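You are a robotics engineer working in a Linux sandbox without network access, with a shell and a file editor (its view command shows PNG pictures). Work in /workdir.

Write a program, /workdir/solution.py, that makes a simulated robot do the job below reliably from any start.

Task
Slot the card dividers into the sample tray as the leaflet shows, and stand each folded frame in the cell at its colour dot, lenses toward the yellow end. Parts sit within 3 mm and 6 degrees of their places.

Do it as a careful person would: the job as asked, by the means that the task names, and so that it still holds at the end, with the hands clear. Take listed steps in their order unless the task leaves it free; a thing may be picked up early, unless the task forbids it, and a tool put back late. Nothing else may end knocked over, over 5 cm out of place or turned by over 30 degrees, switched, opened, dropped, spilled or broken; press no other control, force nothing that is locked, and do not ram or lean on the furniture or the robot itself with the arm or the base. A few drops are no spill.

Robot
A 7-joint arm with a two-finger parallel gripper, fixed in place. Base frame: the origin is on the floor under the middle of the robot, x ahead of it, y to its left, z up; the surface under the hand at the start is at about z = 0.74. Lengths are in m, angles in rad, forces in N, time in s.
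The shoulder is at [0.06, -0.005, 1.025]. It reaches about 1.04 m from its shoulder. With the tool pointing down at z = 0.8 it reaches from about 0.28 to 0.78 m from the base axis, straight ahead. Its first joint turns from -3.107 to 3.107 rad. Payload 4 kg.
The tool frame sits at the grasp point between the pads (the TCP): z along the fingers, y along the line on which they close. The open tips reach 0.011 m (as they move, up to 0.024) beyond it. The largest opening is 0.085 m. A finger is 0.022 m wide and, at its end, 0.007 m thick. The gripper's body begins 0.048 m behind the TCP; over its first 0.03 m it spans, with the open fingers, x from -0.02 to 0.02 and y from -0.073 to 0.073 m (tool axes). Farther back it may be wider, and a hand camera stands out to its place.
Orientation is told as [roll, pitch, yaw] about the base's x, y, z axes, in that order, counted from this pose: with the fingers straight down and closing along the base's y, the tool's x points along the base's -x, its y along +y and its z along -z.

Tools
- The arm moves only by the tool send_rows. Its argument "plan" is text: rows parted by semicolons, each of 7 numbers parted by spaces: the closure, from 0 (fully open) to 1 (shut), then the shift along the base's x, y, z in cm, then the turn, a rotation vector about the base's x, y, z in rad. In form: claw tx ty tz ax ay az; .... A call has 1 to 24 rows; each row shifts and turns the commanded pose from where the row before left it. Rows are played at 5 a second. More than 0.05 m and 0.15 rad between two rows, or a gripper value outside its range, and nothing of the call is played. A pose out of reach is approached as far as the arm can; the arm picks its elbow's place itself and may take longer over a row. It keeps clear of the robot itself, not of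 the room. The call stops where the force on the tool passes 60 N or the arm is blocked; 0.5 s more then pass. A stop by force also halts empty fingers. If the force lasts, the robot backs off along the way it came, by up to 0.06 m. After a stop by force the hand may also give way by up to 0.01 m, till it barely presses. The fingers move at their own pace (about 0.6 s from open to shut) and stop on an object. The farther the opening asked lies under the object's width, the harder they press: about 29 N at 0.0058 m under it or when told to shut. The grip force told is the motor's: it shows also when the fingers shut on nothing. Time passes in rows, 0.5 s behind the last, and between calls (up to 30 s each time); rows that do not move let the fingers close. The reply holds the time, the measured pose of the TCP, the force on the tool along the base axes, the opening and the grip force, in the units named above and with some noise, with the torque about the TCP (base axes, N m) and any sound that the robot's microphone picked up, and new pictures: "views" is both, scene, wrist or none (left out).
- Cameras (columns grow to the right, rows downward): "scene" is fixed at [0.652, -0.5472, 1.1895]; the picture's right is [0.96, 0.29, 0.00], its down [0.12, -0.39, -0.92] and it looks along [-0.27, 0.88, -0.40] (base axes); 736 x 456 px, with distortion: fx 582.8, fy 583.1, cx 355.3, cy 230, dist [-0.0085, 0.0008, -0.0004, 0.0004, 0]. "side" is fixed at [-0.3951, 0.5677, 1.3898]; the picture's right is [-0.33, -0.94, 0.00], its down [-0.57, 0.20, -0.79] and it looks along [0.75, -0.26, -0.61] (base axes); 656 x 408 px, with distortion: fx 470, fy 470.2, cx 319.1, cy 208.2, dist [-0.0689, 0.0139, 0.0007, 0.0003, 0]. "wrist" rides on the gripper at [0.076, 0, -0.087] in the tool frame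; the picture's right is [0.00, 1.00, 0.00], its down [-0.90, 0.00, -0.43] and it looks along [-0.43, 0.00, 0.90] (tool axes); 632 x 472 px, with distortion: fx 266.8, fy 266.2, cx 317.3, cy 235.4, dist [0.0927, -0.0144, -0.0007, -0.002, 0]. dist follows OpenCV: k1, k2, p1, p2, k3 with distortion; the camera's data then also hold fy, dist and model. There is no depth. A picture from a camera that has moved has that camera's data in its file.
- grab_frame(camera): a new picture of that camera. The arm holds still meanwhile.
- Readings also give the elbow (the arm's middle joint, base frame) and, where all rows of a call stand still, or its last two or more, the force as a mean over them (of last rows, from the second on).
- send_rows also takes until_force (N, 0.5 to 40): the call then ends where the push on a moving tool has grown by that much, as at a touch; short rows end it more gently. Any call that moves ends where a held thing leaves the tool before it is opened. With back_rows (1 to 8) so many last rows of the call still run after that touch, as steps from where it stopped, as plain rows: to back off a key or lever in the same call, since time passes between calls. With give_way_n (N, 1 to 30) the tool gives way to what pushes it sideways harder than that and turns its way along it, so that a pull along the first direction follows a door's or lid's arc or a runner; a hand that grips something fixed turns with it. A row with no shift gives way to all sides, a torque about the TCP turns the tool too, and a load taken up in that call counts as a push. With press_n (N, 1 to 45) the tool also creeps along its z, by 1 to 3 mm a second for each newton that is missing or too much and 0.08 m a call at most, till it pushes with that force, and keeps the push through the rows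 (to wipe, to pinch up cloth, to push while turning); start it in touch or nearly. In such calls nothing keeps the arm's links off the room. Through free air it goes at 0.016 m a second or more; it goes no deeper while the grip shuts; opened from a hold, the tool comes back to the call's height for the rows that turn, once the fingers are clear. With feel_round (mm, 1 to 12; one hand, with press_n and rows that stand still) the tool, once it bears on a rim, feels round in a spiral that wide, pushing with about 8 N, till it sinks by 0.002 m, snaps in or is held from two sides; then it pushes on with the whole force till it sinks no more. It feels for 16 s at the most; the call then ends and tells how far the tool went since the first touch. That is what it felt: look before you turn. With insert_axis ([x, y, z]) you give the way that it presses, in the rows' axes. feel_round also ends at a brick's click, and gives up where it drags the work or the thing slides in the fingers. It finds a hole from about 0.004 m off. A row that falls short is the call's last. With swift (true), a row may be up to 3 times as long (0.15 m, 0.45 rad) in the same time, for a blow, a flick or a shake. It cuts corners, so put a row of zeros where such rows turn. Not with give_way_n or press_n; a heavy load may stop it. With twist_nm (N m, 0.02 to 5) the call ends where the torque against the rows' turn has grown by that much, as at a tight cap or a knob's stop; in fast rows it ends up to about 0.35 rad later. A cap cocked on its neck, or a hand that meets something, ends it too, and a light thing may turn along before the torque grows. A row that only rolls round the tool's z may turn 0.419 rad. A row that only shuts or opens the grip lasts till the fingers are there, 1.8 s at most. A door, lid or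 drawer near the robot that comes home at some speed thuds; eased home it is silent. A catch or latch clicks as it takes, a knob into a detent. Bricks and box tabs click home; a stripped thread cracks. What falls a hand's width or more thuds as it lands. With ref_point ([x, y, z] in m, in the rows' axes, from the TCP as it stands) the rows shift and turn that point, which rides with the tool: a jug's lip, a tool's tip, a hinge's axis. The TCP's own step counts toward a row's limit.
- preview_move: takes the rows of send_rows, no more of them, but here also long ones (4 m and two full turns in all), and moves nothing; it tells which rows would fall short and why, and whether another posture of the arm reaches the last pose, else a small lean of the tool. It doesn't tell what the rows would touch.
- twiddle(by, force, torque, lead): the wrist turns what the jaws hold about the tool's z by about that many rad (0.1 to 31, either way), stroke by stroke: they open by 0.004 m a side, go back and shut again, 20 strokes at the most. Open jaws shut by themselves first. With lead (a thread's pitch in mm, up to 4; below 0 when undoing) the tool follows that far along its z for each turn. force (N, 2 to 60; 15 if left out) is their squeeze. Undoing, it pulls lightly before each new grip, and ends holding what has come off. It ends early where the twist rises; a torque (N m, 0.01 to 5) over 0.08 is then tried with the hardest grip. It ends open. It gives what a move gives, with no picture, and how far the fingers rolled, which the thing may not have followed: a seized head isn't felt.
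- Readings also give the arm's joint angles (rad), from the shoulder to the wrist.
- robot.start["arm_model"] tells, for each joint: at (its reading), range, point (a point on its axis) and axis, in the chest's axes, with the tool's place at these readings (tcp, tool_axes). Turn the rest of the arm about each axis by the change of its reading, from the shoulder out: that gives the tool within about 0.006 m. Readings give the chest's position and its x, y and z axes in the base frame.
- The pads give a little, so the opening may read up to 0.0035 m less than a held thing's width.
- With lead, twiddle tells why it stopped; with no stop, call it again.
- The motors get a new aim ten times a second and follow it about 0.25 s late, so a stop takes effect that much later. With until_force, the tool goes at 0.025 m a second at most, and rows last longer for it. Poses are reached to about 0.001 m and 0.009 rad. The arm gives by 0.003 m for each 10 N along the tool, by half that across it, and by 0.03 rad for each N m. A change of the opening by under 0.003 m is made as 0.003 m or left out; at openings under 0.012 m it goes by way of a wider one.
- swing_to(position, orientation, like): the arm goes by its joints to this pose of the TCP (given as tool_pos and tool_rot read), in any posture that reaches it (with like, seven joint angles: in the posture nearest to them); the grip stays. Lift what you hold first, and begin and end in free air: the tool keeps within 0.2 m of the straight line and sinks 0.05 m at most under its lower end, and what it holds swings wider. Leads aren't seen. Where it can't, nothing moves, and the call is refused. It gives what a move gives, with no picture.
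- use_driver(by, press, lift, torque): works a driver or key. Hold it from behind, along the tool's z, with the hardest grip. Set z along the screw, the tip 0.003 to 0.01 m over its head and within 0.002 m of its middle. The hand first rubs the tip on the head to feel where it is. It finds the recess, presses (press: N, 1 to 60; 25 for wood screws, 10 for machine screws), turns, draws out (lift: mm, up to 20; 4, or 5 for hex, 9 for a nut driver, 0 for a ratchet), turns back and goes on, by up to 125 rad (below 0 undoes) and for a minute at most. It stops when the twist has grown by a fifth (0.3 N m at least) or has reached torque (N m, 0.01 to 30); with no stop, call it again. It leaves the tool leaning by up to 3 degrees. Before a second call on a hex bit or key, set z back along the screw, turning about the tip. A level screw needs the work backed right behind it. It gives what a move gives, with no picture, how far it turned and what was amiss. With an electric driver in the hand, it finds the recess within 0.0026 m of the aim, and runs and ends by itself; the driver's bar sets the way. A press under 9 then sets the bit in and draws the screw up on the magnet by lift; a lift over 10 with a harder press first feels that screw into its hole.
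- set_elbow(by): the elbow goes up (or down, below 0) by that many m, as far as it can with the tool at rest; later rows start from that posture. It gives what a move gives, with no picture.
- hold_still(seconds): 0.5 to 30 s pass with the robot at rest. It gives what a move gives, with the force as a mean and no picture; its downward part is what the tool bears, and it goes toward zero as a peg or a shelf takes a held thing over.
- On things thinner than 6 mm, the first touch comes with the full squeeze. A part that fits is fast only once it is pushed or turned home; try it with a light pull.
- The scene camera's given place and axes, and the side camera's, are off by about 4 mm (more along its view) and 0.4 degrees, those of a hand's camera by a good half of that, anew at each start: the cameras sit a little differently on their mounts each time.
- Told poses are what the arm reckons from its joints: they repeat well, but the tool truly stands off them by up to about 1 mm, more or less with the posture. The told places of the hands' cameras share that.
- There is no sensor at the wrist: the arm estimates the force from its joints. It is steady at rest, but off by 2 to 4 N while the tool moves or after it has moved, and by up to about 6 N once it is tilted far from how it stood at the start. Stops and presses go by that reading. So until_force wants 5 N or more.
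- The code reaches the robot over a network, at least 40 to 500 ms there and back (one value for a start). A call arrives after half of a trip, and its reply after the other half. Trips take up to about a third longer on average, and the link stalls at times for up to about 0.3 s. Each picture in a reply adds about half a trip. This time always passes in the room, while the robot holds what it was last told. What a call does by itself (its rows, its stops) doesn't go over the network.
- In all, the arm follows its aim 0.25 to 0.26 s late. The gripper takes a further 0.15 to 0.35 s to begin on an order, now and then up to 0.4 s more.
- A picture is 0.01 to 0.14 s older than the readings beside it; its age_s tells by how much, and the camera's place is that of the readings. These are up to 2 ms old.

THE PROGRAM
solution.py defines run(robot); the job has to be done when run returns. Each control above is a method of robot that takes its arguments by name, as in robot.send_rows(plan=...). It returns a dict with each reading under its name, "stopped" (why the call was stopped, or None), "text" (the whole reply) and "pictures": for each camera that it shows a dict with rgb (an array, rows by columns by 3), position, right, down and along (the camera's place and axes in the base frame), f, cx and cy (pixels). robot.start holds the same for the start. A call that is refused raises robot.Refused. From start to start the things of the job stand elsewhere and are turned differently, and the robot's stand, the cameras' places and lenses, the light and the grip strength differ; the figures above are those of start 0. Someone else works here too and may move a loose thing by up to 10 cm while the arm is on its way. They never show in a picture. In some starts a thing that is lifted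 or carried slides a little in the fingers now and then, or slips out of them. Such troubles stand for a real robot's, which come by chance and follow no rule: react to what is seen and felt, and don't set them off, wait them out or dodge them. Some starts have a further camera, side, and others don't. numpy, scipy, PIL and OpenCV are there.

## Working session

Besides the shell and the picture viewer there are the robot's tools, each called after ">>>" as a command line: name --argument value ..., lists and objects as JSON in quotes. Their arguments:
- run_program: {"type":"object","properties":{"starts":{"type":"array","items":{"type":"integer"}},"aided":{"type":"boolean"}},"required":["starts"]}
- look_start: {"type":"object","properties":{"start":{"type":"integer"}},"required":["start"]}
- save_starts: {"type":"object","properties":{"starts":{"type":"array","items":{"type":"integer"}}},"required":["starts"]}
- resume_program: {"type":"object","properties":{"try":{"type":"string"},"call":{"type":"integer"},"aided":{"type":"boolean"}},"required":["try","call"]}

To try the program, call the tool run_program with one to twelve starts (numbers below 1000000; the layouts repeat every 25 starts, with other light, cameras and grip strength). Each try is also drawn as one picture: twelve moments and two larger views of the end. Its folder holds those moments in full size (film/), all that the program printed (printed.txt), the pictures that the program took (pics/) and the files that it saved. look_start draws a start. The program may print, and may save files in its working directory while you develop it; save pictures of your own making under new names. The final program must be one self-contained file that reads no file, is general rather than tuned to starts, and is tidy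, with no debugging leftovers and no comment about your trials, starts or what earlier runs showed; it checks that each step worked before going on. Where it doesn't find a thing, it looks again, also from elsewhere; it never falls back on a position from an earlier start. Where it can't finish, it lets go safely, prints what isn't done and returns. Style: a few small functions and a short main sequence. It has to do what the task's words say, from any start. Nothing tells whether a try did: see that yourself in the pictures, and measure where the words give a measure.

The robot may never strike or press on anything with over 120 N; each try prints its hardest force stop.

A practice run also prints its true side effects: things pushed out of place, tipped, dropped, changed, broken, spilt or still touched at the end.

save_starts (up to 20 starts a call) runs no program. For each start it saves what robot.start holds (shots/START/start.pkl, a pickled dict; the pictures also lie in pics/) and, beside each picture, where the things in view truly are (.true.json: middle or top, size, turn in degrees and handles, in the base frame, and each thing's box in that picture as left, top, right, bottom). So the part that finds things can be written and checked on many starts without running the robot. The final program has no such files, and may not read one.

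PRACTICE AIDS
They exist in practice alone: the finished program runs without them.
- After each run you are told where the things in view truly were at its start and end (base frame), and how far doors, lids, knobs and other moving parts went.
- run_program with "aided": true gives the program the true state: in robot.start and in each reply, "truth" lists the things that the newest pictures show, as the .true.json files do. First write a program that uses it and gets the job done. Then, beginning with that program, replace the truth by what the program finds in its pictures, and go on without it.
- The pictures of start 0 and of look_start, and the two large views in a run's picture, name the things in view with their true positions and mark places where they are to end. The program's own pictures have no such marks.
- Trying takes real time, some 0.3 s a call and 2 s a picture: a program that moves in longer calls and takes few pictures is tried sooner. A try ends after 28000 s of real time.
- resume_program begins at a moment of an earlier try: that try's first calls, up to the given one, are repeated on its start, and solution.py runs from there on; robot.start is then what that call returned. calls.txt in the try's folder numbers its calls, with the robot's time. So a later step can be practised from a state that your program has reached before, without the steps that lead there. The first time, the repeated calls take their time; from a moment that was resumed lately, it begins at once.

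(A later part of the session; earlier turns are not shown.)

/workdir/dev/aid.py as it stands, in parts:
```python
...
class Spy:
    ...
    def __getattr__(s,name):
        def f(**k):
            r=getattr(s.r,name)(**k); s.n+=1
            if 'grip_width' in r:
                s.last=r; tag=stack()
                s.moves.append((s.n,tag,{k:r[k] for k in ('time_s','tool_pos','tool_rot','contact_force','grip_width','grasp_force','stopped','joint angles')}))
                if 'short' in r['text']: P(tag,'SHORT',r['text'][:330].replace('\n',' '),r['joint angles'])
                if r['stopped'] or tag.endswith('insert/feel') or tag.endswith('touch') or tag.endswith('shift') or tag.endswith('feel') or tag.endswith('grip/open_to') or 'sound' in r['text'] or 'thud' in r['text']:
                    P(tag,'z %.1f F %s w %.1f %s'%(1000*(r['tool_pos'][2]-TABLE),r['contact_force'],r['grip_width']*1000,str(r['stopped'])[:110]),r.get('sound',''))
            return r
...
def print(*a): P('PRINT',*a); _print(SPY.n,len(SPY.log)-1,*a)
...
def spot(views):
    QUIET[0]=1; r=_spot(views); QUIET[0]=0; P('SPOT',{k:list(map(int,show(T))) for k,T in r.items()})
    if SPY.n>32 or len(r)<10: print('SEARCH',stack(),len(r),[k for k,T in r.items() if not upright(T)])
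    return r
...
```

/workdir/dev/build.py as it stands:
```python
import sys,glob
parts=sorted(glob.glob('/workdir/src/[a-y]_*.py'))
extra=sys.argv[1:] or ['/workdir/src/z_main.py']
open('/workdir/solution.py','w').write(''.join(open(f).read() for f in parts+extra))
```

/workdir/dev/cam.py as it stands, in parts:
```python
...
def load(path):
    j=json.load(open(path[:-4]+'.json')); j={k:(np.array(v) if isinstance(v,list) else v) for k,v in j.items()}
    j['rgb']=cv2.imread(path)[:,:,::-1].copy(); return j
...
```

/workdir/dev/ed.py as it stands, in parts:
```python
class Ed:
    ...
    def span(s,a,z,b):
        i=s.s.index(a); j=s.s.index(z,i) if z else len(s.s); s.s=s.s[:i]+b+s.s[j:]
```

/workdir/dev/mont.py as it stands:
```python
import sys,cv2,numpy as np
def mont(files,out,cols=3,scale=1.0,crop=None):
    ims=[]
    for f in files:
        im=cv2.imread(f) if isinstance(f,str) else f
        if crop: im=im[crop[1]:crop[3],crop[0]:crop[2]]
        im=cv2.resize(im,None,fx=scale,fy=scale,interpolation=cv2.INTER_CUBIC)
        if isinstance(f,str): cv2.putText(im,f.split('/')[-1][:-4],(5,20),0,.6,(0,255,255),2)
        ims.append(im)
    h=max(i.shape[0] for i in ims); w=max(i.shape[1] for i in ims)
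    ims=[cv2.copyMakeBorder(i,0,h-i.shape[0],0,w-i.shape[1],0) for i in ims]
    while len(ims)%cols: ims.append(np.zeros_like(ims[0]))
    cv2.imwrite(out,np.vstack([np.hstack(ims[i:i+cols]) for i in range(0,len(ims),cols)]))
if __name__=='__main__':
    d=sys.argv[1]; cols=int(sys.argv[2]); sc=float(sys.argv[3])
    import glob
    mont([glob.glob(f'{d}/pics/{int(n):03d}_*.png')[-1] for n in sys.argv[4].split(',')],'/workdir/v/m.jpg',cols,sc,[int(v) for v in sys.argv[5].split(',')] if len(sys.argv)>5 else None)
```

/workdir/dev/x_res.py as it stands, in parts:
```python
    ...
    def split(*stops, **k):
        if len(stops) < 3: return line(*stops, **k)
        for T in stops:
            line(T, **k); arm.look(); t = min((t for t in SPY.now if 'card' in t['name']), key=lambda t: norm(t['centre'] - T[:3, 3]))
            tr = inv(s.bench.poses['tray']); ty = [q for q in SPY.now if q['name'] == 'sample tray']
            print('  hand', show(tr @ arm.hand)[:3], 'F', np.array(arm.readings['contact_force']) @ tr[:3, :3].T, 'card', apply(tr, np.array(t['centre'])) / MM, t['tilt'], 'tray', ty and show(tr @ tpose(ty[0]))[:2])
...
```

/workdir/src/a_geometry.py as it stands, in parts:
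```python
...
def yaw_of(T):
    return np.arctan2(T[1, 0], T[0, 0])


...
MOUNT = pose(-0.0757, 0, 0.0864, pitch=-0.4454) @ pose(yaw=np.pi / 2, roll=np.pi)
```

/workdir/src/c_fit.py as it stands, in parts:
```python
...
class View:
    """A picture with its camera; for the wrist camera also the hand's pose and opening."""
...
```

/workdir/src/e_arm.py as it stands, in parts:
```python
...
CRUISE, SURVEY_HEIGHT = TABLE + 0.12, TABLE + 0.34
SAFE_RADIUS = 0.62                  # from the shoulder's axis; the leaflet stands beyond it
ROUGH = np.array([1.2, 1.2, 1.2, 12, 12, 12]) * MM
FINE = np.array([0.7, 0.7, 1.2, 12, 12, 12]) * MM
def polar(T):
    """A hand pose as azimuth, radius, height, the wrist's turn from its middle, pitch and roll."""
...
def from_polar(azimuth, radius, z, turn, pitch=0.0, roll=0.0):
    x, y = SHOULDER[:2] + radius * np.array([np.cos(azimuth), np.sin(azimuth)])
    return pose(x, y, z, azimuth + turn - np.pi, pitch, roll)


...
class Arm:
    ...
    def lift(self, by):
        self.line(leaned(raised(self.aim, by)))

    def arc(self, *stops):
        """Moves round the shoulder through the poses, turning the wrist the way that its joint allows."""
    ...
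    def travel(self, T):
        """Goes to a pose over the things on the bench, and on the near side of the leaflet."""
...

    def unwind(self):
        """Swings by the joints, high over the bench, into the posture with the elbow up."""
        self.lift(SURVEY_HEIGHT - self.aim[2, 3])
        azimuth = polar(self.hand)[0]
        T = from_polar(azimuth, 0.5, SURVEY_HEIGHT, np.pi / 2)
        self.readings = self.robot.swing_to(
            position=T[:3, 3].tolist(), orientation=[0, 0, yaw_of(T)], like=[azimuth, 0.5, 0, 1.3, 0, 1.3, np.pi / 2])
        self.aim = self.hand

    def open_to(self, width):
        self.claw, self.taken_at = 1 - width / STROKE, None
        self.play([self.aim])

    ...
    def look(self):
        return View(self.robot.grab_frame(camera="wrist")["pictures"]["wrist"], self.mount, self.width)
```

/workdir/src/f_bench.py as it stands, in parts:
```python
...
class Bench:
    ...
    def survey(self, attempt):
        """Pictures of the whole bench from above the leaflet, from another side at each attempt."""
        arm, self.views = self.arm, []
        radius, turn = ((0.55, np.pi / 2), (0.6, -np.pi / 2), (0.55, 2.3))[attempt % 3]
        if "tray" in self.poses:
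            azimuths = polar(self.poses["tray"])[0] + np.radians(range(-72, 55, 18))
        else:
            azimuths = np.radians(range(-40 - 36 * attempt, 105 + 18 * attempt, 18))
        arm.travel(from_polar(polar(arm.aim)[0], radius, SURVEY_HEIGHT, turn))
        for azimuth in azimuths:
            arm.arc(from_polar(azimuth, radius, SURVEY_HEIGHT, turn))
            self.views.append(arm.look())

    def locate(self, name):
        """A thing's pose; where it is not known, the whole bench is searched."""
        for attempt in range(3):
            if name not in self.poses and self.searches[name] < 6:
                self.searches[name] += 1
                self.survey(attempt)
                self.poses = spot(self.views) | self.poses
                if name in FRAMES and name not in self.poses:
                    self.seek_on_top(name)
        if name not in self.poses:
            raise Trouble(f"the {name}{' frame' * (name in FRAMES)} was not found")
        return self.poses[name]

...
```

View /workdir/v/m.jpg

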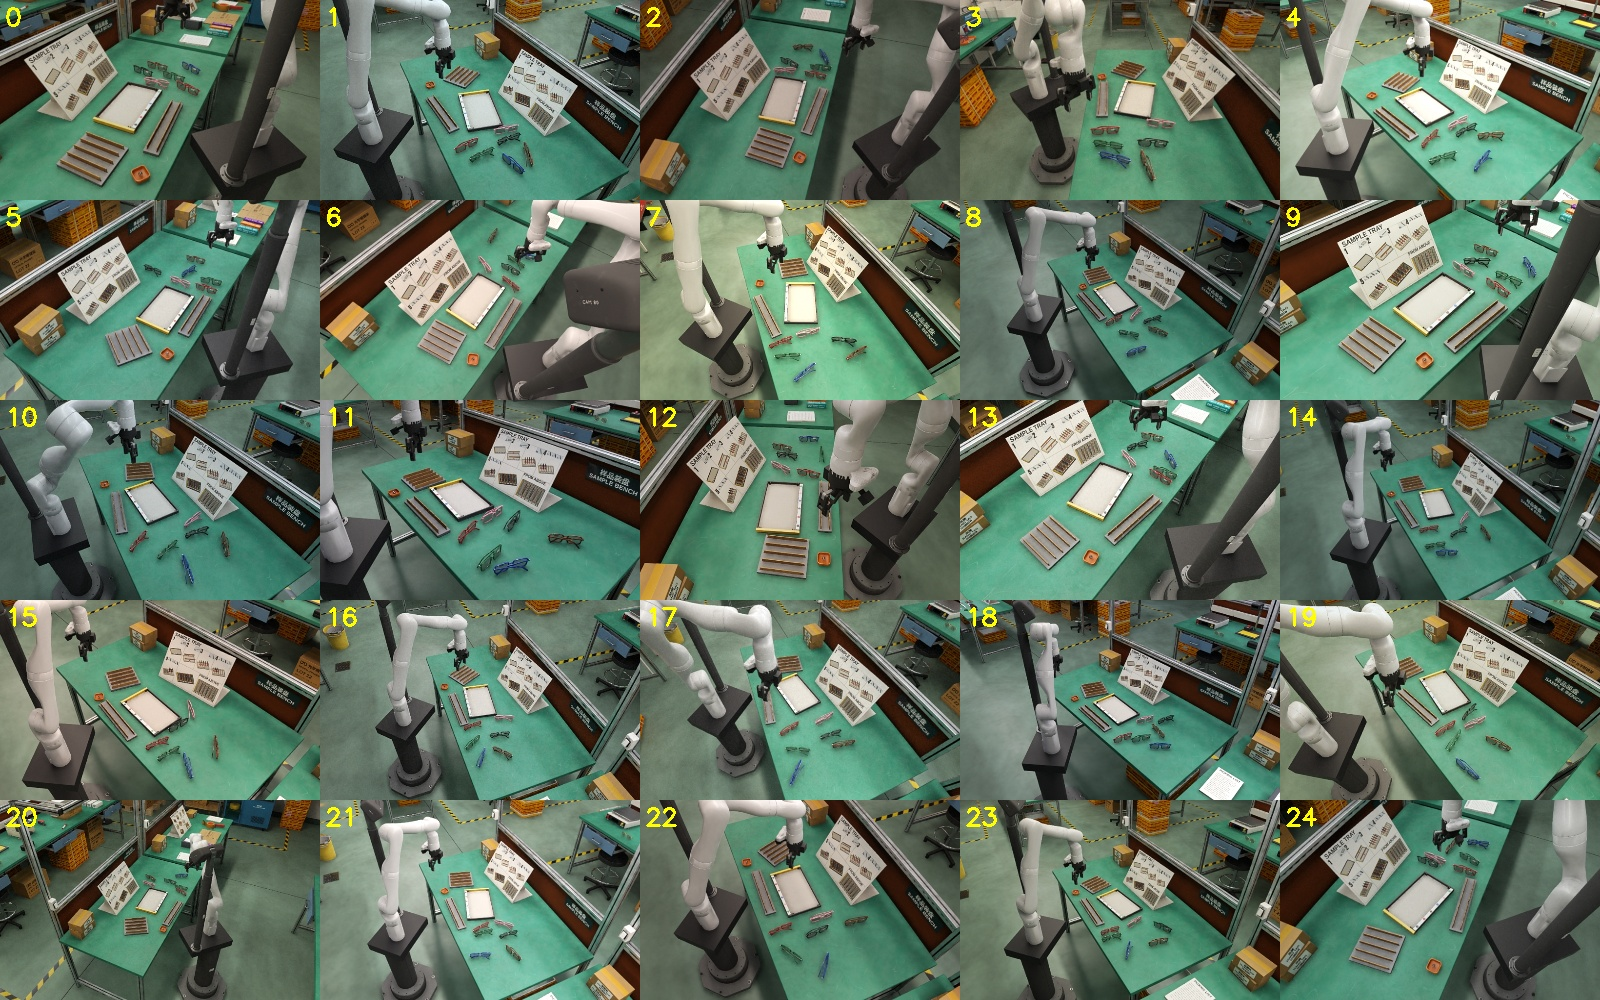

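```bash
cd /workdir && python3 - <<'E'
import pickle,glob,numpy as np
np.set_printoptions(precision=2, suppress=True, linewidth=200)
for f in sorted(glob.glob('runs/04[0-2]*/log.pkl'))+sorted(glob.glob('runs/03[78]*/log.pkl')):
    d=pickle.load(open(f,'rb'))
    J=np.array([m[2]['joint angles'] for m in d['moves']]); tags=[m[1] for m in d['moves']]
    i=J[:,0].argmax()
    k=[j for j,t in enumerate(tags) if 'survey' not in t and j>3]
    j=k[J[k,0].argmax()]
    print(f[5:18],J[i][:4],tags[i][-18:],'| work',J[j][:4],tags[j][-22:],'| min',J[:,0].min())
E
cat src/d_spot.py
```

```text
040_start110/ [ 1.59  0.64 -0.52  0.91] eady/locate/survey | work [0.72 0.89 0.52 1.16] take/visit/travel | min -0.688
040_start119/ [ 1.63  0.62 -0.42  0.92] eady/locate/survey | work [1.5  0.96 0.44 0.99] take/travel | min -0.579
040_start138/ [ 1.67  0.62 -0.33  0.92] eady/locate/survey | work [1.64 1.26 0.31 0.47] take/trim | min -0.522
041_start110/ [ 1.7   0.61 -0.25  0.92] isit/locate/survey | work [0.9  0.53 0.51 1.09] insert/visit/travel | min -0.658
041_start119/ [ 1.63  0.62 -0.42  0.92] eady/locate/survey | work [0.95 0.89 0.58 1.  ] recover/find/travel | min -0.593
041_start138/ [ 1.68  0.62 -0.3   0.91] eady/locate/survey | work [1.36 0.65 0.75 1.77] insert/visit/travel | min -0.527
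041_start24/l [ 1.65  0.62 -0.37  0.92] eady/locate/survey | work [1.28 0.53 0.34 1.79] get_ready/visit/travel | min -0.552
042_start110/ [ 1.58  0.65 -0.55  0.91] eady/locate/survey | work [0.84 0.98 0.54 1.11] stage/set_down/release | min -0.658
042_start119/ [ 1.63  0.63 -0.43  0.91] eady/locate/survey | work [1.58 1.   0.84 1.08] take/pinch/travel | min -0.583
042_start138/ [ 1.67  0.62 -0.33  0.91] eady/locate/survey | work [1.66 0.89 0.56 1.  ] recover/find/travel | min -0.532
042_start200/ [ 1.7   0.61 -0.26  0.92] eady/locate/survey | work [1.66 0.79 0.44 1.34] take/visit/travel | min -0.492
042_start201/ [ 1.74  0.61 -0.18  0.91] eady/locate/survey | work [1.43 1.15 0.3  0.71] take/trim | min -0.457
042_start203/ [ 1.69  0.61 -0.28  0.91] eady/locate/survey | work [1.51 0.86 0.59 1.07] recover/find/travel | min -0.52
042_start205/ [ 1.73  0.6  -0.12  0.93] eady/locate/survey | work [ 1.73  0.61 -0.12  0.84] back_off/lift | min -0.452
042_start206/ [ 1.67  0.62 -0.35  0.91] eady/locate/survey | work [1.52 0.83 0.29 1.34] lift | min -0.557
037_start19/l [1.73 1.33 0.11 0.77] recover/take/trim | work [1.73 1.33 0.11 0.77] recover/take/trim | min -0.597
037_start5/lo [ 1.6   0.64 -0.49  0.91] eady/locate/survey | work [1.58 0.23 0.74 2.15] recover/find/travel | min -0.618
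037_start8/lo [ 1.67  0.62 -0.33  0.92] eady/locate/survey | work [1.51 0.79 0.9  1.39] recover/find/travel | min -0.538
038_start10/l [ 2.15 -0.75  1.38  1.53] get_ready/lift | work [1.34 1.13 0.9  2.47] recover/take/travel | min -0.642
038_start16/l [1.9  1.1  0.21 1.38] ecover/take/travel | work [1.9  1.1  0.21 1.38] recover/take/travel | min -0.506
038_start19/l [ 1.63  0.63 -0.42  0.92] eady/locate/survey | work [1.57 0.89 0.68 1.04] recover/find/travel | min -0.59
038_start24/l [ 1.65  0.62 -0.37  0.91] eady/locate/survey | work [1.56 0.42 0.76 1.93] recover/find/travel | min -0.56


# ---------------------------------------------------------------- spotting things from afar

CELL = 2.5 * MM
STENCIL = CELL * np.stack(np.meshgrid(*[np.arange(-80, 81)] * 2), -1)   # the grid round a thing


def cues(view):
    """For each kind of surface, how much each pixel looks like it."""
    def disc(radius):
        return cv2.getStructuringElement(cv2.MORPH_ELLIPSE, (2 * int(radius * scale) + 3,) * 2)

    scale = view.focal / (view.eye[2] - TABLE)
    around = cv2.medianBlur(np.uint8(view.rgb), len(disc(25 * MM)))
    _, red, blue = hue_space(view.rgb).transpose(2, 0, 1)
    other = np.uint8(red > -0.16)
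    bulky = cv2.dilate(cv2.morphologyEx(other, cv2.MORPH_OPEN, disc(16 * MM)), disc(5 * MM))
    stark = np.clip(norm(view.rgb - around, axis=2) / norm(around + 1.0, axis=2) * 4.5 - 0.2, 0, 1)
    return {"green": 1 - other, "other": other, "yellow": other * np.clip(-5 * blue - 0.3, 0, 1),
            "grey": other * (red < 0.2) * (blue > -0.3), "thin": stark * (1 - bulky)}


class Plan:
    """The bench from above, put together from pictures."""

    def __init__(self, views):
        self.views, self.cues = views, [cues(view) for view in views]
        eyes = np.array([view.eye for view in views])
        margin = 0.85 * (eyes[:, 2].max() - TABLE)
        low, high = eyes.min(0) - margin, eyes.max(0) + margin
        self.xy = np.stack(np.meshgrid(np.arange(low[0], high[0], CELL), np.arange(low[1], high[1], CELL)), -1)
        self.in_reach = abs(norm(self.xy - SHOULDER[:2], axis=2) - 0.58) < 0.32
        self.free = np.ones_like(self.in_reach)

    def layer(self, cue, z):
        """A cue as it lies at a height over the bench; pictures from straight above count most."""
        total, weights = 0, 0.003
        points = np.insert(self.xy, 2, TABLE + z, -1)
        for view, maps in zip(self.views, self.cues):
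            uv = view.project(points)
            weight = view.shows(uv) * ((view.eye[2] - TABLE - z) / norm(points - view.eye, axis=2)) ** 6
            total, weights = total + weight * sample(np.float32(maps[cue]), uv), weights + weight
        return np.float32(self.free * total / weights)

    def beside(self, shape, T):
        """The places that lie clear of a thing."""
        own, points = apply(inv(T), np.insert(self.xy, 2, TABLE, -1))[..., :2], shape.points[:, :2]
        return ((own < points.min(0) - 5 * MM) | (own > points.max(0) + 5 * MM)).any(2)

    def matches(self, pattern, shape, count, least):
        """The poses at which a pattern of (cue, height, stencil) answers best, and with that score at least."""
        stencils = np.float32(np.dstack([stencil for _, _, stencil in pattern]))
        half = int(norm(STENCIL[stencils.any(2)], axis=1).max() / CELL) + 1
        layers = np.pad(np.dstack([self.layer(cue, z) for cue, z, _ in pattern]), ((half,) * 2, (half,) * 2, (0, 0)))
        top, yaw = np.zeros(self.free.shape, np.float32), np.zeros(self.free.shape)
        for turn in range(0, 360, 4):
            matrix = cv2.getRotationMatrix2D((80, 80), -turn, 1) + [[0, 0, half - 80]] * 2
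            score = cv2.matchTemplate(layers, cv2.warpAffine(stencils, matrix, (2 * half + 1,) * 2), cv2.TM_CCORR)
            yaw[score > top] = np.radians(turn)
            top = np.maximum(top, score * self.free * self.in_reach)
        for _ in range(count):
            at = np.unravel_index(top.argmax(), top.shape)
            if top[at] > least:
                T = pose(*self.xy[at], TABLE, yaw[at])
                yield T
                top *= self.beside(shape, T)

    def nearest(self, T):
        """The three pictures that show a place from nearest by."""
        return sorted(self.views, key=lambda v: norm(v.eye - T[:3, 3]) - v.shows(v.project(T[:3, 3])))[:3]


def patch(x0, x1, y0, y1):
    return ((STENCIL >= np.array([x0, y0]) * MM) & (STENCIL <= np.array([x1, y1]) * MM)).all(-1)


def evenly(region):
    return region / region.sum()


def slab_pattern(x0, x1, y0, y1, z, cue="other"):
    """A rectangle that is not green, with green all round it."""
    ring = patch(x0 - 16, x1 + 16, y0 - 16, y1 + 16) & ~patch(x0 - 2, x1 + 2, y0 - 2, y1 + 2)
    rim = patch(x0, x1, y0, y1) & ~patch(x0 + 16, x1 - 16, y0 + 16, y1 - 16)
    return [(cue, z * MM, (evenly(patch(x0, x1, y0, y1)) + evenly(rim)) / 4), ("green", z * MM, evenly(ring) / 2)]


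def wire_pattern(points):
    """Thin lines at the heights of a frame's tubes, with bare bench beside them."""
    pattern = []
    for z in np.percentile(points[:, 2], (8, 35, 65, 92)):
        gap = cKDTree(points[abs(points[:, 2] - z) < 3 * MM, :2]).query(STENCIL)[0]
        on, off = (np.exp(-(gap / width) ** 2) * (gap < 0.02) for width in (2.2 * MM, 10 * MM))
        pattern.append(("thin", z, (evenly(on) - 0.8 * evenly(off)) / 2))
    return pattern


def lens_pattern():
    """Two grey lenses that lie flat, with bare bench between them and round them."""
    lenses = patch(-55, -14, -13, 13) | patch(14, 55, -13, 13)
    ring = patch(-85, 85, -38, 38) & ~patch(-70, 70, -26, 26)
    return [("grey", 5 * MM, evenly(lenses) - 0.5 * evenly(ring) - 0.5 * evenly(patch(-3, 3, -15, 15)))]


PATTERNS = {"tray": slab_pattern(-160, 152, -103, 89, 16) + [
                ("yellow", 20 * MM, 0.1 * (evenly(patch(-160, -148, -100, 86)) - evenly(patch(140, 152, -100, 86))))],
            "long holder": slab_pattern(-158, 158, -30, 30, 12), "short holder": slab_pattern(-95, 95, -85, 85, 12),
            "tin": slab_pattern(-26, 26, -26, 26, 12, "yellow")}


def colour_misfit(views, T):
    """How unlike each frame's colour the thing at a frame's pose is."""
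    points = np.vstack([FRAMES["black"].points + [0, aside, 0] for aside in np.linspace(-3, 3, 5) * MM])
    pixels = [(view, view.project(apply(T, points))) for view in views]
    seen = np.vstack([hue_space(sample(view.rgb, uv[None])[0])[view.shows(uv)] for view, uv in pixels])
    plain = hue_space(BENCH) + [0.15, 0.2, 0.1]
    stark = norm(seen - plain, axis=1)
    colour = np.median(seen[stark >= np.percentile(stark, 72)], axis=0)
    return norm(colour - 0.75 * hue_space(list(FRAME_COLOURS.values())) - 0.25 * plain, axis=1)


def spot_frames(plan, scene):
    """The pose that fits best for each colour of frame that stands or lies on the bench."""
    poses, shares = {}, dict.fromkeys(FRAMES, 0.33)
    guesses = list(plan.matches(wire_pattern(FRAMES["black"].points), FRAMES["black"], 10, 0.25))
    guesses += [T @ flip @ FACE_DOWN for T in plan.matches(lens_pattern(), FOOTPRINT, 8, 0.3) for flip in FLIPS]
    for T in guesses:
        views = plan.nearest(T)
        colour = list(FRAMES)[colour_misfit(views, T).argmin()]
        found = fit(views, FRAMES[colour], T, scene, leeway(T), (4, 3, 2))
        if found.share > shares[colour]:
            poses[colour], shares[colour] = slid(T, found.pose), found.share
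    return poses


def spot(views):
    """The poses of the tray, the holders and the frames in pictures of the bench."""
    plan, poses = Plan(views), {}
    for name, pattern in PATTERNS.items():
        for T in plan.matches(pattern, SHAPES[name], 1, 0.78):
            poses[name] = slid(T, fit(plan.nearest(T), SHAPES[name], T, reaches=(5, 3, 2)).pose)
            plan.free &= plan.beside(SHAPES[name], T)
    return poses | spot_frames(plan, [(SHAPES[name], T) for name, T in poses.items()])


def read_dots(view, tray):
    """The colours of the tray's dots, from its yellow end on."""
    def colours(points):
        blot = np.array([[x, y, 0] for x in (-2, 0, 2) for y in (-2, 0, 2)]) * MM
        return np.median(sample(view.rgb, view.project(apply(tray, points[:, None] + blot))), axis=1)

    if not view.shows(view.project(apply(tray, TRAY.dots)), 8).all():
        raise Trouble("the tray's dots did not all show")
    seen = colours(TRAY.dots) / colours(TRAY.dots - np.sign(TRAY.dots) * [15 * MM, 0, 0]) * PAINT["label"][0]
    unlike = norm(hue_space(seen)[:, None] - hue_space(list(DOT_COLOURS.values())), axis=2)
    return [list(DOT_COLOURS)[k] for k in linear_sum_assignment(unlike ** 2)[1]]
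```

```bash
cd /workdir/dev && cat lib.py | head -40 && cat > t_drop_last.py <<'E'
from lib import *
seen=set()
for f in sorted(glob.glob('/workdir/runs/0[2-4]*/log.pkl'))[::-1]:
    run=f.split('/')[-2]; n=int(run.split('start')[1].split('_')[0])%25
    if n in seen: continue
    L=pickle.load(open(f,'rb'))
    es=[e for e in L['log'][:9] if 'survey' in e['tag'] and 'get_ready' in e['tag']]
    if len(es)<9: continue
    seen.add(n)
    vs=[View(e['pic'],MOUNT,e['width']) for e in es]
    a,b=spot(vs),spot(vs[:8])
    print(run,len(a),len(b),{k:round(1000*norm((a[k]-b[k])[:3,3]),1) for k in a if k in b and norm((a[k]-b[k])[:3,3])>.001},flush=True)
E
timeout 560 python3 t_drop_last.py
```

```text
import glob,json,pickle,sys,os
for _f in sorted(glob.glob('/workdir/src/[a-y]_*.py')): exec(compile(open(_f).read(),_f,'exec'))
from mont import mont
import cam as C
np.set_printoptions(suppress=True,linewidth=200,precision=2)
def draw(view,items,scale=2,reach=2,crop=None):
    im=cv2.resize(view.rgb.astype(np.uint8)[:,:,::-1],None,fx=scale,fy=scale,interpolation=cv2.INTER_CUBIC)
    for it in items:
        shape,T=it[:2]; scene=it[2] if len(it)>2 else ()
        P,_,_=shape.outline(view,T,scene); uv=view.project(apply(T,P))
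        for q,ok in zip(uv,view.shows(uv,5)):
            cv2.circle(im,tuple(np.int32((q+.5)*scale*16-8)),12,(0,255,255) if ok else (255,0,255),-1,cv2.LINE_AA,4)
    return im
def show(T): return np.r_[T[:3,3]*1000,np.degrees(Rotation.from_matrix(T[:3,:3]).as_euler('xyz'))]
def load_log(run):
    L=pickle.load(open(f'{run}/log.pkl','rb'))
    for e in L['log']:
        if 'pic' in e: e['pic']=dict(e['pic'],rgb=cv2.imdecode(e['pic']['rgb'],1))
    return L
def tpose(t):
    T=pose(*t['centre'][:2],TABLE,np.radians(t['yaw']))
    if t['name']=='sample tray': T=T@pose(.004,.007)
    if t['name']=='short divider holder': T=T@pose(yaw=np.pi/2)
    if 'card' in t['name']: T=raised(T,t['foot_top_z'][0]-TABLE)
    return TTraceback (most recent call last):
  File "/workdir/dev/t_drop_last.py", line 11, in <module>
    a,b=spot(vs),spot(vs[:8])
        ~~~~^^^^
  File "/workdir/src/d_spot.py", line 139, in spot
    plan, poses = Plan(views), {}
                  ~~~~^^^^^^^
  File "/workdir/src/d_spot.py", line 28, in __init__
    self.views, self.cues = views, [cues(view) for view in views]
                                    ~~~~^^^^^^
  File "/workdir/src/d_spot.py", line 16, in cues
    _, red, blue = hue_space(view.rgb).transpose(2, 0, 1)
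                   ~~~~~~~~~^^^^^^^^^^
  File "/workdir/src/c_fit.py", line 160, in hue_space
    r, g, b = np.moveaxis(np.log(np.asarray(rgb, np.float32) + 12), -1, 0)
    ^^^^^^^
ValueError: not enough values to unpack (expected 3, got 1)
```

```bash
cd /workdir/dev && sed -i "s|L=pickle.load(open(f,'rb'))|L=pickle.load(open(f,'rb')); L['log']=L['log'][:9]\n    for e in L['log']: e['pic']=dict(e['pic'],rgb=cv2.imdecode(e['pic']['rgb'],1))|" t_drop_last.py && timeout 570 python3 t_drop_last.py
```

```text
042_start206 9 9 {}
042_start203 10 10 {}
042_start201 10 10 {}
042_start200 10 10 {}
042_start138 10 10 {}
042_start119 10 10 {}
042_start110 10 10 {}
041_start24 10 10 {}
038_start16 10 10 {}
037_start8 10 10 {}
037_start5 10 10 {'tin': np.float64(1.8)}
```

```bash
cd /workdir/dev && cat > /tmp/e1.py <<'E'
from ed import Ed
with Ed('src/e_arm.py') as r:
    r('''ROUGH = np''','''LEFTMOST = np.radians(90)           # the robot's mast comes near the elbow beyond this azimuth
ROUGH = np''')
    r.span('''    def unwind(self):''','''    def open_to(''','''    def unwind(self):
        """Swings by the joints, high over the bench, into the posture with the elbow up, if there is a way there."""
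        self.lift(SURVEY_HEIGHT - self.aim[2, 3])
        azimuth = min(polar(self.hand)[0], LEFTMOST - 0.3)
        T, posture = from_polar(azimuth, 0.5, SURVEY_HEIGHT, np.pi / 2), [azimuth, 0.5, 0, 1.3, 0, 1.3, np.pi / 2]
        with suppress(self.robot.Refused):
            self.readings = self.robot.swing_to(position=T[:3, 3].tolist(), orientation=[0, 0, yaw_of(T)], like=posture)
        self.aim = self.hand

''')
with Ed('src/f_bench.py') as r:
    r.span('''        if "tray" in self.poses:
            azimuths''','''    def locate(''','''        first, last = -0.7 - 0.6 * attempt, LEFTMOST
        if "tray" in self.poses:
            first, last = np.minimum(polar(self.poses["tray"])[0] + np.array([-1.25, 0.95]), LEFTMOST)
        arm.travel(from_polar(min(polar(arm.aim)[0], LEFTMOST), radius, SURVEY_HEIGHT, turn))
        for azimuth in np.linspace(first, last, int((last - first) / 0.33) + 2):
            arm.arc(from_polar(azimuth, radius, SURVEY_HEIGHT, turn))
            self.views.append(arm.look())

''')
E
cat ed.py; PYTHONPATH=. python3 /tmp/e1.py; grep -n "def unwind" -A 12 ../src/e_arm.py; grep -n "def survey" -A 14 ../src/f_bench.py; grep -n SPOT ../runs/042_start206/log.txt | cut -c1-700
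```

```text
class Ed:
    def __init__(s,p): s.p='/workdir/'+p; s.s=open(s.p).read()
    def __enter__(s): return s
    def __exit__(s,t,*a):
        if t is None: open(s.p,'w').write(s.s)
    def __call__(s,a,b):
        assert s.s.count(a)==1,(a,s.s.count(a)); s.s=s.s.replace(a,b)
    def span(s,a,z,b):
        i=s.s.index(a); j=s.s.index(z,i) if z else len(s.s); s.s=s.s[:i]+b+s.s[j:]
144:    def unwind(self):
145-        """Swings by the joints, high over the bench, into the posture with the elbow up, if there is a way there."""
146-        self.lift(SURVEY_HEIGHT - self.aim[2, 3])
147-        azimuth = min(polar(self.hand)[0], LEFTMOST - 0.3)
148-        T, posture = from_polar(azimuth, 0.5, SURVEY_HEIGHT, np.pi / 2), [azimuth, 0.5, 0, 1.3, 0, 1.3, np.pi / 2]
149-        with suppress(self.robot.Refused):
150-            self.readings = self.robot.swing_to(position=T[:3, 3].tolist(), orientation=[0, 0, yaw_of(T)], like=posture)
151-        self.aim = self.hand
152-
153-    def open_to(self, width):
154-        self.claw, self.taken_at = 1 - width / STROKE, None
155-        self.play([self.aim])
156-
32:    def survey(self, attempt):
33-        """Pictures of the whole bench from above the leaflet, from another side at each attempt."""
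34-        arm, self.views = self.arm, []
35-        radius, turn = ((0.55, np.pi / 2), (0.6, -np.pi / 2), (0.55, 2.3))[attempt % 3]
36-        first, last = -0.7 - 0.6 * attempt, LEFTMOST
37-        if "tray" in self.poses:
38-            first, last = np.minimum(polar(self.poses["tray"])[0] + np.array([-1.25, 0.95]), LEFTMOST)
39-        arm.travel(from_polar(min(polar(arm.aim)[0], LEFTMOST), radius, SURVEY_HEIGHT, turn))
40-        for azimuth in np.linspace(first, last, int((last - first) / 0.33) + 2):
41-            arm.arc(from_polar(azimuth, radius, SURVEY_HEIGHT, turn))
42-            self.views.append(arm.look())
43-
44-    def locate(self, name):
45-        """A thing's pose; where it is not known, the whole bench is searched."""
46-        for attempt in range(3):
1:21 8 SPOT {'tray': [453, 317, 740, 0, 0, -42], 'long holder': [290, 193, 740, 0, 0, 139], 'short holder': [232, 520, 740, 0, 0, 54], 'tin': [117, 381, 740, 0, 0, 162], 'pink': [676, 229, 740, 0, 0, 24], 'red': [516, 105, 740, 0, 0, 36], 'black': [618, 84, 740, 0, 0, -133], 'blue': [709, -32, 740, 0, 0, -113], 'green': [670, 34, 740, 0, 0, 39]}
6:27 11 SPOT {'tray': [454, 314, 740, 0, 0, -42], 'long holder': [289, 189, 740, 0, 0, 139], 'short holder': [234, 518, 740, 0, 0, 54], 'tin': [119, 378, 740, 0, 0, 163], 'red': [516, 103, 740, 0, 0, 36], 'pink': [677, 227, 740, 0, 0, 24], 'black': [618, 81, 740, 0, 0, -133], 'brown': [914, 128, 740, 0, 0, -32], 'blue': [709, -33, 740, 0, 0, -112], 'green': [670, 32, 740, 0, 0, 39]}
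```

```bash
cd /workdir && cat src/g_cards.py src/h_frames.py
```

```text
# ---------------------------------------------------------------- the dividers

IN_SLOT = np.array([3, 2, 0.3, 3, 2, 8]) * MM
IN_FINGERS = np.array([0.05, 2, 0.5, 5, 5, 10]) * MM
UNSEATED = np.array([2, 1, 10, 30, 60, 5]) * MM
# A card's way into its seat, leg by leg (mm): its shift along, the heights of the end under the camera and of the
# far end, and that one's shift aside. A long card's near end goes in and to the wall; the far end feels for its slot.
WAYS_IN = {SHORT_CARD: [[(0, 32, 32, 0)], [(0, 0.5, 0.5, 0)]],
           LONG_CARD: [[(2, 21, 31, 0)], [(2, 10, 20, 0)], [(-2, 10, 20, 0)],
                       [(-2, 10, 14.5 - k / 2, 2.5 * side) for k, side in enumerate((0, 1, 1, 0, -1, -1, 0))]
                       + [(-2, 8, 8, 0)]]}


class Divider:
    """A card that goes from its holder into one of the tray's seats (its ways round in the same slots)."""

    def __init__(self, bench, name, card, holder, seats):
        self.bench, self.arm, self.name = bench, bench.arm, name
        self.card, self.half, self.holder, self.seats = card, card.half, holder, seats
        self.seat, self.held, self.stray = seats[0], None, None

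    def grip(self, pitch=0.0, tips=11.5 * MM):
        """The hand in the card's frame, where the camera looks straight down on the card's end."""
        return pose(87 * MM - self.half, 0, tips + 11 * MM * np.sin(pitch), pitch=pitch) @ pose(z=TIP)

    def choose(self, places):
        """The easiest of the places to take the card at, with a grip that also suits a seat."""
        tray = self.bench.locate("tray")
        options = product(places, np.radians(range(0, 26, 2)), self.seats)
        T, pitch, self.seat = min(options, key=lambda o: effort(raised(o[0] @ self.grip(o[1]), 0.02))
                                  + effort(tray @ o[2] @ self.grip(o[1])) + 3 * o[1])
        return T, self.grip(pitch)

    def pinch(self, T, grip):
        """Takes the standing card by its faces."""
        self.arm.trim(leaned(T @ grip, TIP))
        self.arm.grip(1 * MM, 4 * MM)
        self.held = inv(self.arm.hand) @ T

    def take(self):
        """Takes the next card from the holder."""
        bench, arm, left = self.bench, self.arm, self.bench.cards[self.holder]
        holder = bench.locate(self.holder)
        T, grip = self.choose([holder @ left[0][1] @ flip for flip in FLIPS])
        arm.open_to(20 * MM)
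        bench.visit(self.holder, raised(inv(holder) @ T @ grip, 0.07))
        T = bench.poses[self.holder] @ inv(holder) @ T
        arm.trim(leaned(raised(T @ grip, 0.025)))
        found = fit([arm.look()], self.card, T, bench.scene(self.holder)[:1], IN_SLOT, (5, 3, 2))
        if found.share > 0.5:
            self.pinch(slid(T, found.pose), grip)
        else:
            self.stray = Stray(bench, self.card, T)
        left.pop(0)

    def recover(self):
        """Gets the fallen card back into the fingers, top edge up."""
        for _ in range(5):
            move = self.stray.next_move(self.stray.find())
            if isinstance(move, Push):
                self.stray.shift(move)
                continue
            T, pinch, by_foot = move
            self.held = self.stray.take(T, pinch)
            self.arm.lift(0.06)
            if not by_foot:
                return self.regrip()
            self.turn_over()
        raise Trouble("the fallen card could not be picked up")

    def turn_over(self):
        """Lays a card that is held by its foot across the tray, where its top edge can be reached."""
        arm, tray = self.arm, self.bench.locate("tray")
        places = [tray @ pose(self.seat[0, 3] + 15 * MM, 0, 0.05, yaw, roll=-yaw / 2) for yaw in CROSSWISE]
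        T = min(places, key=lambda T: effort(T @ inv(self.held)) + stretch(T @ inv(self.held)))
        arm.travel(T @ inv(self.held))
        arm.feel(raised(arm.aim, -0.033))
        arm.release()
        self.stray.near, self.held = T, None

    def regrip(self):
        """Stands the held card on the long holder, and moves the loosened fingers along it to the usual grip."""
        bench, arm = self.bench, self.arm
        holder = bench.locate("long holder")
        T, grip = self.choose([holder @ pose(z=HOLDER_TOP) @ flip for flip in FLIPS])
        bench.visit("long holder", raised(inv(holder) @ T @ inv(self.held), 0.05), (self.card, self.held))
        T = bench.poses["long holder"] @ inv(holder) @ T
        arm.trim(raised(T @ inv(self.held), 0.025))
        arm.feel(raised(arm.aim, -0.035))
        arm.open_to(13 * MM)
        arm.line(T @ grip, step=0.01)
        self.pinch(T, grip)

    def in_hand(self, view, held, reaches):
        """Measures how the card sits in the fingers: by its sides, then by where its top edge ends."""
        T = fit([view], self.card, view.hand @ held, self.bench.scene("tray"), IN_FINGERS, reaches).pose
        along = np.arange(14, -14, -0.1) * MM
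        top = np.array([[x - self.half, 0, CARD_HEIGHT] for x in along])
        colours = sample(view.rgb, view.project(apply(T, top))[None])[0]
        change = norm(colours[8:] - colours[:-8], axis=1)
        first = np.argmax(change > 25)
        return inv(view.hand) @ T @ pose(along[4 + first + change[first:first + 10].argmax()] if first else 0)

    def over_seat(self, stop):
        """The card's pose at a stop on its way in."""
        along, near, far, aside = np.array(stop) * MM
        end = pose(along - self.half, 0, near, aside / 2 / self.half, (near - far) / 2 / self.half)
        return self.bench.poses["tray"] @ self.seat @ end @ pose(self.half)

    def insert(self):
        """Lines the held card up with its seat, lowers it in and lets go."""
        bench, arm, card, seat, held, way = self.bench, self.arm, self.card, self.seat, self.held, WAYS_IN[self.card]
        view = bench.visit("tray", pose(0, -0.7 * seat[1, 3]) @ seat @ pose(0.035, 0, 0.06) @ inv(held), (card, held))
        for reaches in ((14, 8, 4, 2), (3, 2)):
            held = self.in_hand(view, held, reaches)
            over = leaned(self.over_seat(way[0][0]) @ inv(held), -held[2, 3])
            if len(reaches) > 2:
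                arm.line(over)
                view = arm.look()
                if not bench.measure("tray", view, [(card, view.hand @ held)]):
                    raise Trouble("the tray did not show where it was")
        arm.trim(over, np.array([0.35, 0.65, 1.2, 12, 6, 5]) * MM)
        for before, leg in zip(way, way[1:]):
            arm.feel(*[self.over_seat(stop) @ inv(self.over_seat(before[-1])) @ arm.aim for stop in leg])
        arm.open_to(13 * MM)
        arm.lift(0.05)

    def move(self):
        if self.held is not None:
            self.stray, self.held = Stray(self.bench, self.card, self.arm.held_at @ self.held), None
        if self.stray is None:
            self.take()
        if self.stray is not None:
            self.recover()
        self.arm.lift(0.05)
        self.insert()

    def is_home(self):
        """Looks at the seat from its side, for a card with both ends down."""
        bench, seat = self.bench, self.seat
        view = bench.visit("tray", bench.easiest("tray", [seat @ pose(z=0.1, yaw=yaw) for yaw in CROSSWISE]))
        home = bench.poses["tray"] @ seat
        guesses = [pose(z=(a + b) / 2, pitch=(a - b) / 2 / self.half) for a in (0, 15 * MM) for b in (0, 15 * MM)]
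        found = best(fit([view], self.card, home @ T, bench.scene("tray"), UNSEATED, (6, 4, 2)) for T in guesses)
        ends = apply(inv(home) @ found.pose, np.array([[-1, 0, 0], [1, 0, 0]]) * self.half)
        if found.share < 0.55 or found.count < 40 or abs(ends[:, 2]).max() > 3.5 * MM:
            return False
        bench.cards["tray"].append((self.card, seat))
        return True


def dividers(bench):
    """The long dividers go in first, and the short ones across them."""
    return [Divider(bench, f"long divider {n + 1}", LONG_CARD, "long holder", [pose(0, y, FLOOR, np.pi)])
            for n, y in enumerate((RAIL, -RAIL))] + [
            Divider(bench, f"short divider {n + 1}", SHORT_CARD, "short holder",
                    [pose((n - 2) * PITCH, 0, FLOOR, yaw) for yaw in CROSSWISE]) for n in range(5)]


# ---------------------------------------------------------------- the frames

LOOSE = np.array([5, 3, 3, 200, 100, 120]) * MM
IN_CELL = np.array([6, 6, 0.5, 2, 2, 100]) * MM
HOVER = 33 * MM     # a frame is set down from this height

# The hand in a frame's axes, the opening to come with, and how the frame rests when it is set down.
Grip = namedtuple("Grip", "pose opening rest")


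def bridge_grip(T, target):
    """For a standing frame: one finger before the bridge and one behind the temples, as upright as reach allows."""
    def hand(flip, pitch, roll):
        return MIDDLE @ pose(roll=roll) @ pose(yaw=flip, pitch=pitch) @ pose(z=TIP - 9 * MM)

    options = [(flip, pitch, roll) for flip in (0, np.pi) for pitch in np.radians(range(-28, 29, 2))
               for roll in np.radians(range(-24, 25, 3))]
    return Grip(hand(*min(options, key=lambda o: effort(T @ hand(*o)) + 2.5 * o[1] ** 2 + 5 * o[2] ** 2
                          + min(1.5, effort(raised(target, HOVER) @ hand(*o[:2], 0))))), 33 * MM, STANDING)


def fallen_grip(T):
    """For a fallen frame: across a lens, leaning so that it can be set upright; out of reach, by both temples."""
    hand = pose(-34.6 * MM, -7 * MM, 20.5 * MM, np.pi / 2, np.radians(74)) @ pose(11 * MM, 0, 18.3 * MM)
    if stretch(T @ hand @ pose(z=0.03)) < REACH:
        return Grip(hand, 63 * MM, STANDING)
    hands = [MIDDLE @ pose(roll=-np.pi / 2) @ pose(z=TIP - 3 * MM) @ flip for flip in FLIPS]
    return Grip(inv(T) @ leaned(min((T @ hand for hand in hands), key=effort), TIP - 8 * MM), 16 * MM, FACE_DOWN)


class Frame:
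    """A frame that goes into the cell at its dot, with its lenses toward the yellow end."""

    def __init__(self, bench, colour, index):
        self.bench, self.arm, self.colour, self.name = bench, bench.arm, colour, f"{colour} frame"
        self.cell = pose((index - 2.5) * PITCH - 7.3 * MM, 0, FLOOR, -np.pi / 2)
        self.off = None

    def pinch(self, T, grip, lift):
        """Comes down on the frame along the fingers and takes it; gives its pose in the hand."""
        arm, hand = self.arm, leaned(T @ grip.pose, TIP)
        over = leaned(hand @ pose(z=0.03), TIP)
        arm.open_to(grip.opening)
        arm.travel(over)
        arm.trim(over, FINE)
        arm.touch(hand @ inv(over) @ arm.aim)
        arm.grip(grip.opening - 15 * MM, grip.opening - 2 * MM)
        held = inv(arm.hand) @ T
        arm.lift(lift)
        return held

    def in_hand(self, view, held, scene):
        """Measures how the frame sits in the fingers, which may have set it square to them."""
        found = fit_frame(view, FRAMES[self.colour], view.hand @ held, scene, LOOSE)
        return inv(view.hand) @ found.pose if found.share > 0.4 else held

    def take(self, target):
        """Takes the frame from where it stands or lies; gives its pose in the hand, and the grip."""
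        bench, arm = self.bench, self.arm
        for _ in range(3):
            T = bench.locate(self.colour)
            grip = bridge_grip(T, target) if upright(T) else fallen_grip(T)
            arm.travel(min((raised(T @ grip.pose @ pose(0.03, y), 0.06) for y in (0.055, -0.055)), key=stretch))
            if bench.measure(self.colour, arm.look()) and upright(bench.poses[self.colour]) == upright(T):
                held = self.pinch(bench.poses[self.colour], grip, 0.06)
                return self.in_hand(arm.look(), held, ()), grip
        raise Trouble("it did not show where it was")

    def set_down(self, T, held, height=HOVER):
        """Lowers the held frame from a height until it rests, and lets go; held by a lens, it lands rims first."""
        lean = pose(roll=np.radians(4) * (abs(held[1, 0]) > 0.5))
        self.arm.trim(leaned(raised(T @ lean @ inv(held), height), -held[2, 3]), FINE)
        self.arm.touch(raised(self.arm.aim, -height - 1 * MM))
        self.arm.release()
        self.bench.poses[self.colour] = T

    def carry(self, held):
        """Carries the held frame into its cell."""
        bench = self.bench
        view = bench.visit("tray", raised(self.cell @ inv(held), 0.045))
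        self.set_down(bench.poses["tray"] @ self.cell, self.in_hand(view, held, bench.scene("tray")))

    def stage(self, held, rest):
        """Sets the held frame on the empty short holder, with the hand over the edge, to take it afresh."""
        bench, arm, holder = self.bench, self.arm, self.bench.locate("short holder")
        others = [T for colour, T in bench.poses.items() if colour in FRAMES and colour != self.colour]
        if bench.cards["short holder"] or any(on_holder(T, holder) for T in others):
            raise Trouble("there is no free place to set it down")
        places = [holder @ pose(z=HOLDER_TOP, yaw=k * np.pi / 60) @ pose(0, 25 * MM) @ rest for k in range(120)]
        T = min(places, key=lambda T: effort(raised(T @ inv(held), 0.045)) + abs(polar(T @ inv(held))[3]))
        arm.travel(raised(T @ inv(held), 0.045))
        self.set_down(T, self.in_hand(arm.look(), held, bench.scene("short holder")))

    def move(self):
        target = self.bench.locate("tray") @ self.cell
        if self.off is not None:
            grip = bridge_grip(target, target)._replace(opening=31 * MM)
            return self.set_down(target, self.pinch(target @ self.off, grip, 5 * MM), 5 * MM)
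        for _ in range(4):
            held, grip = self.take(target)
            square = upright(held) and abs(held[1, 2]) < 0.14
            if square and stretch(raised(target @ inv(held), HOVER)) < REACH + 15 * MM:
                return self.carry(held)
            self.stage(held, grip.rest)
        return None

    def is_home(self):
        """Looks into the cell; keeps how far off the frame is, if it stands there."""
        bench, self.off = self.bench, None
        stances = [self.cell @ MIDDLE @ pose(yaw=yaw) @ pose(0.025, 0, 0.075) for yaw in CROSSWISE]
        view = bench.visit("tray", bench.easiest("tray", stances))
        target = bench.poses["tray"] @ self.cell
        found = fit_frame(view, FRAMES[self.colour], target, bench.scene("tray"), IN_CELL)
        if found.share < 0.45:
            return False
        self.off = inv(target) @ slid(target, found.pose)
        return norm(self.off[:2, 3]) < 1.8 * MM and abs(yaw_of(self.off)) < np.radians(3)
```

```bash
cd /workdir && python3 - <<'E'
import re
p='dev/aid.py'; s=open(p).read()
s=s.replace("""            r=getattr(s.r,name)(**k); s.n+=1
""","""            try: r=getattr(s.r,name)(**k); s.n+=1
            except s.Refused as e: print('REFUSED',name,str(e)[:200]); raise
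""")
open(p,'w').write(s)
E
python3 dev/build.py src/z_main.py dev/aid.py && wc -l solution.py
```

```text
1620 solution.py
```

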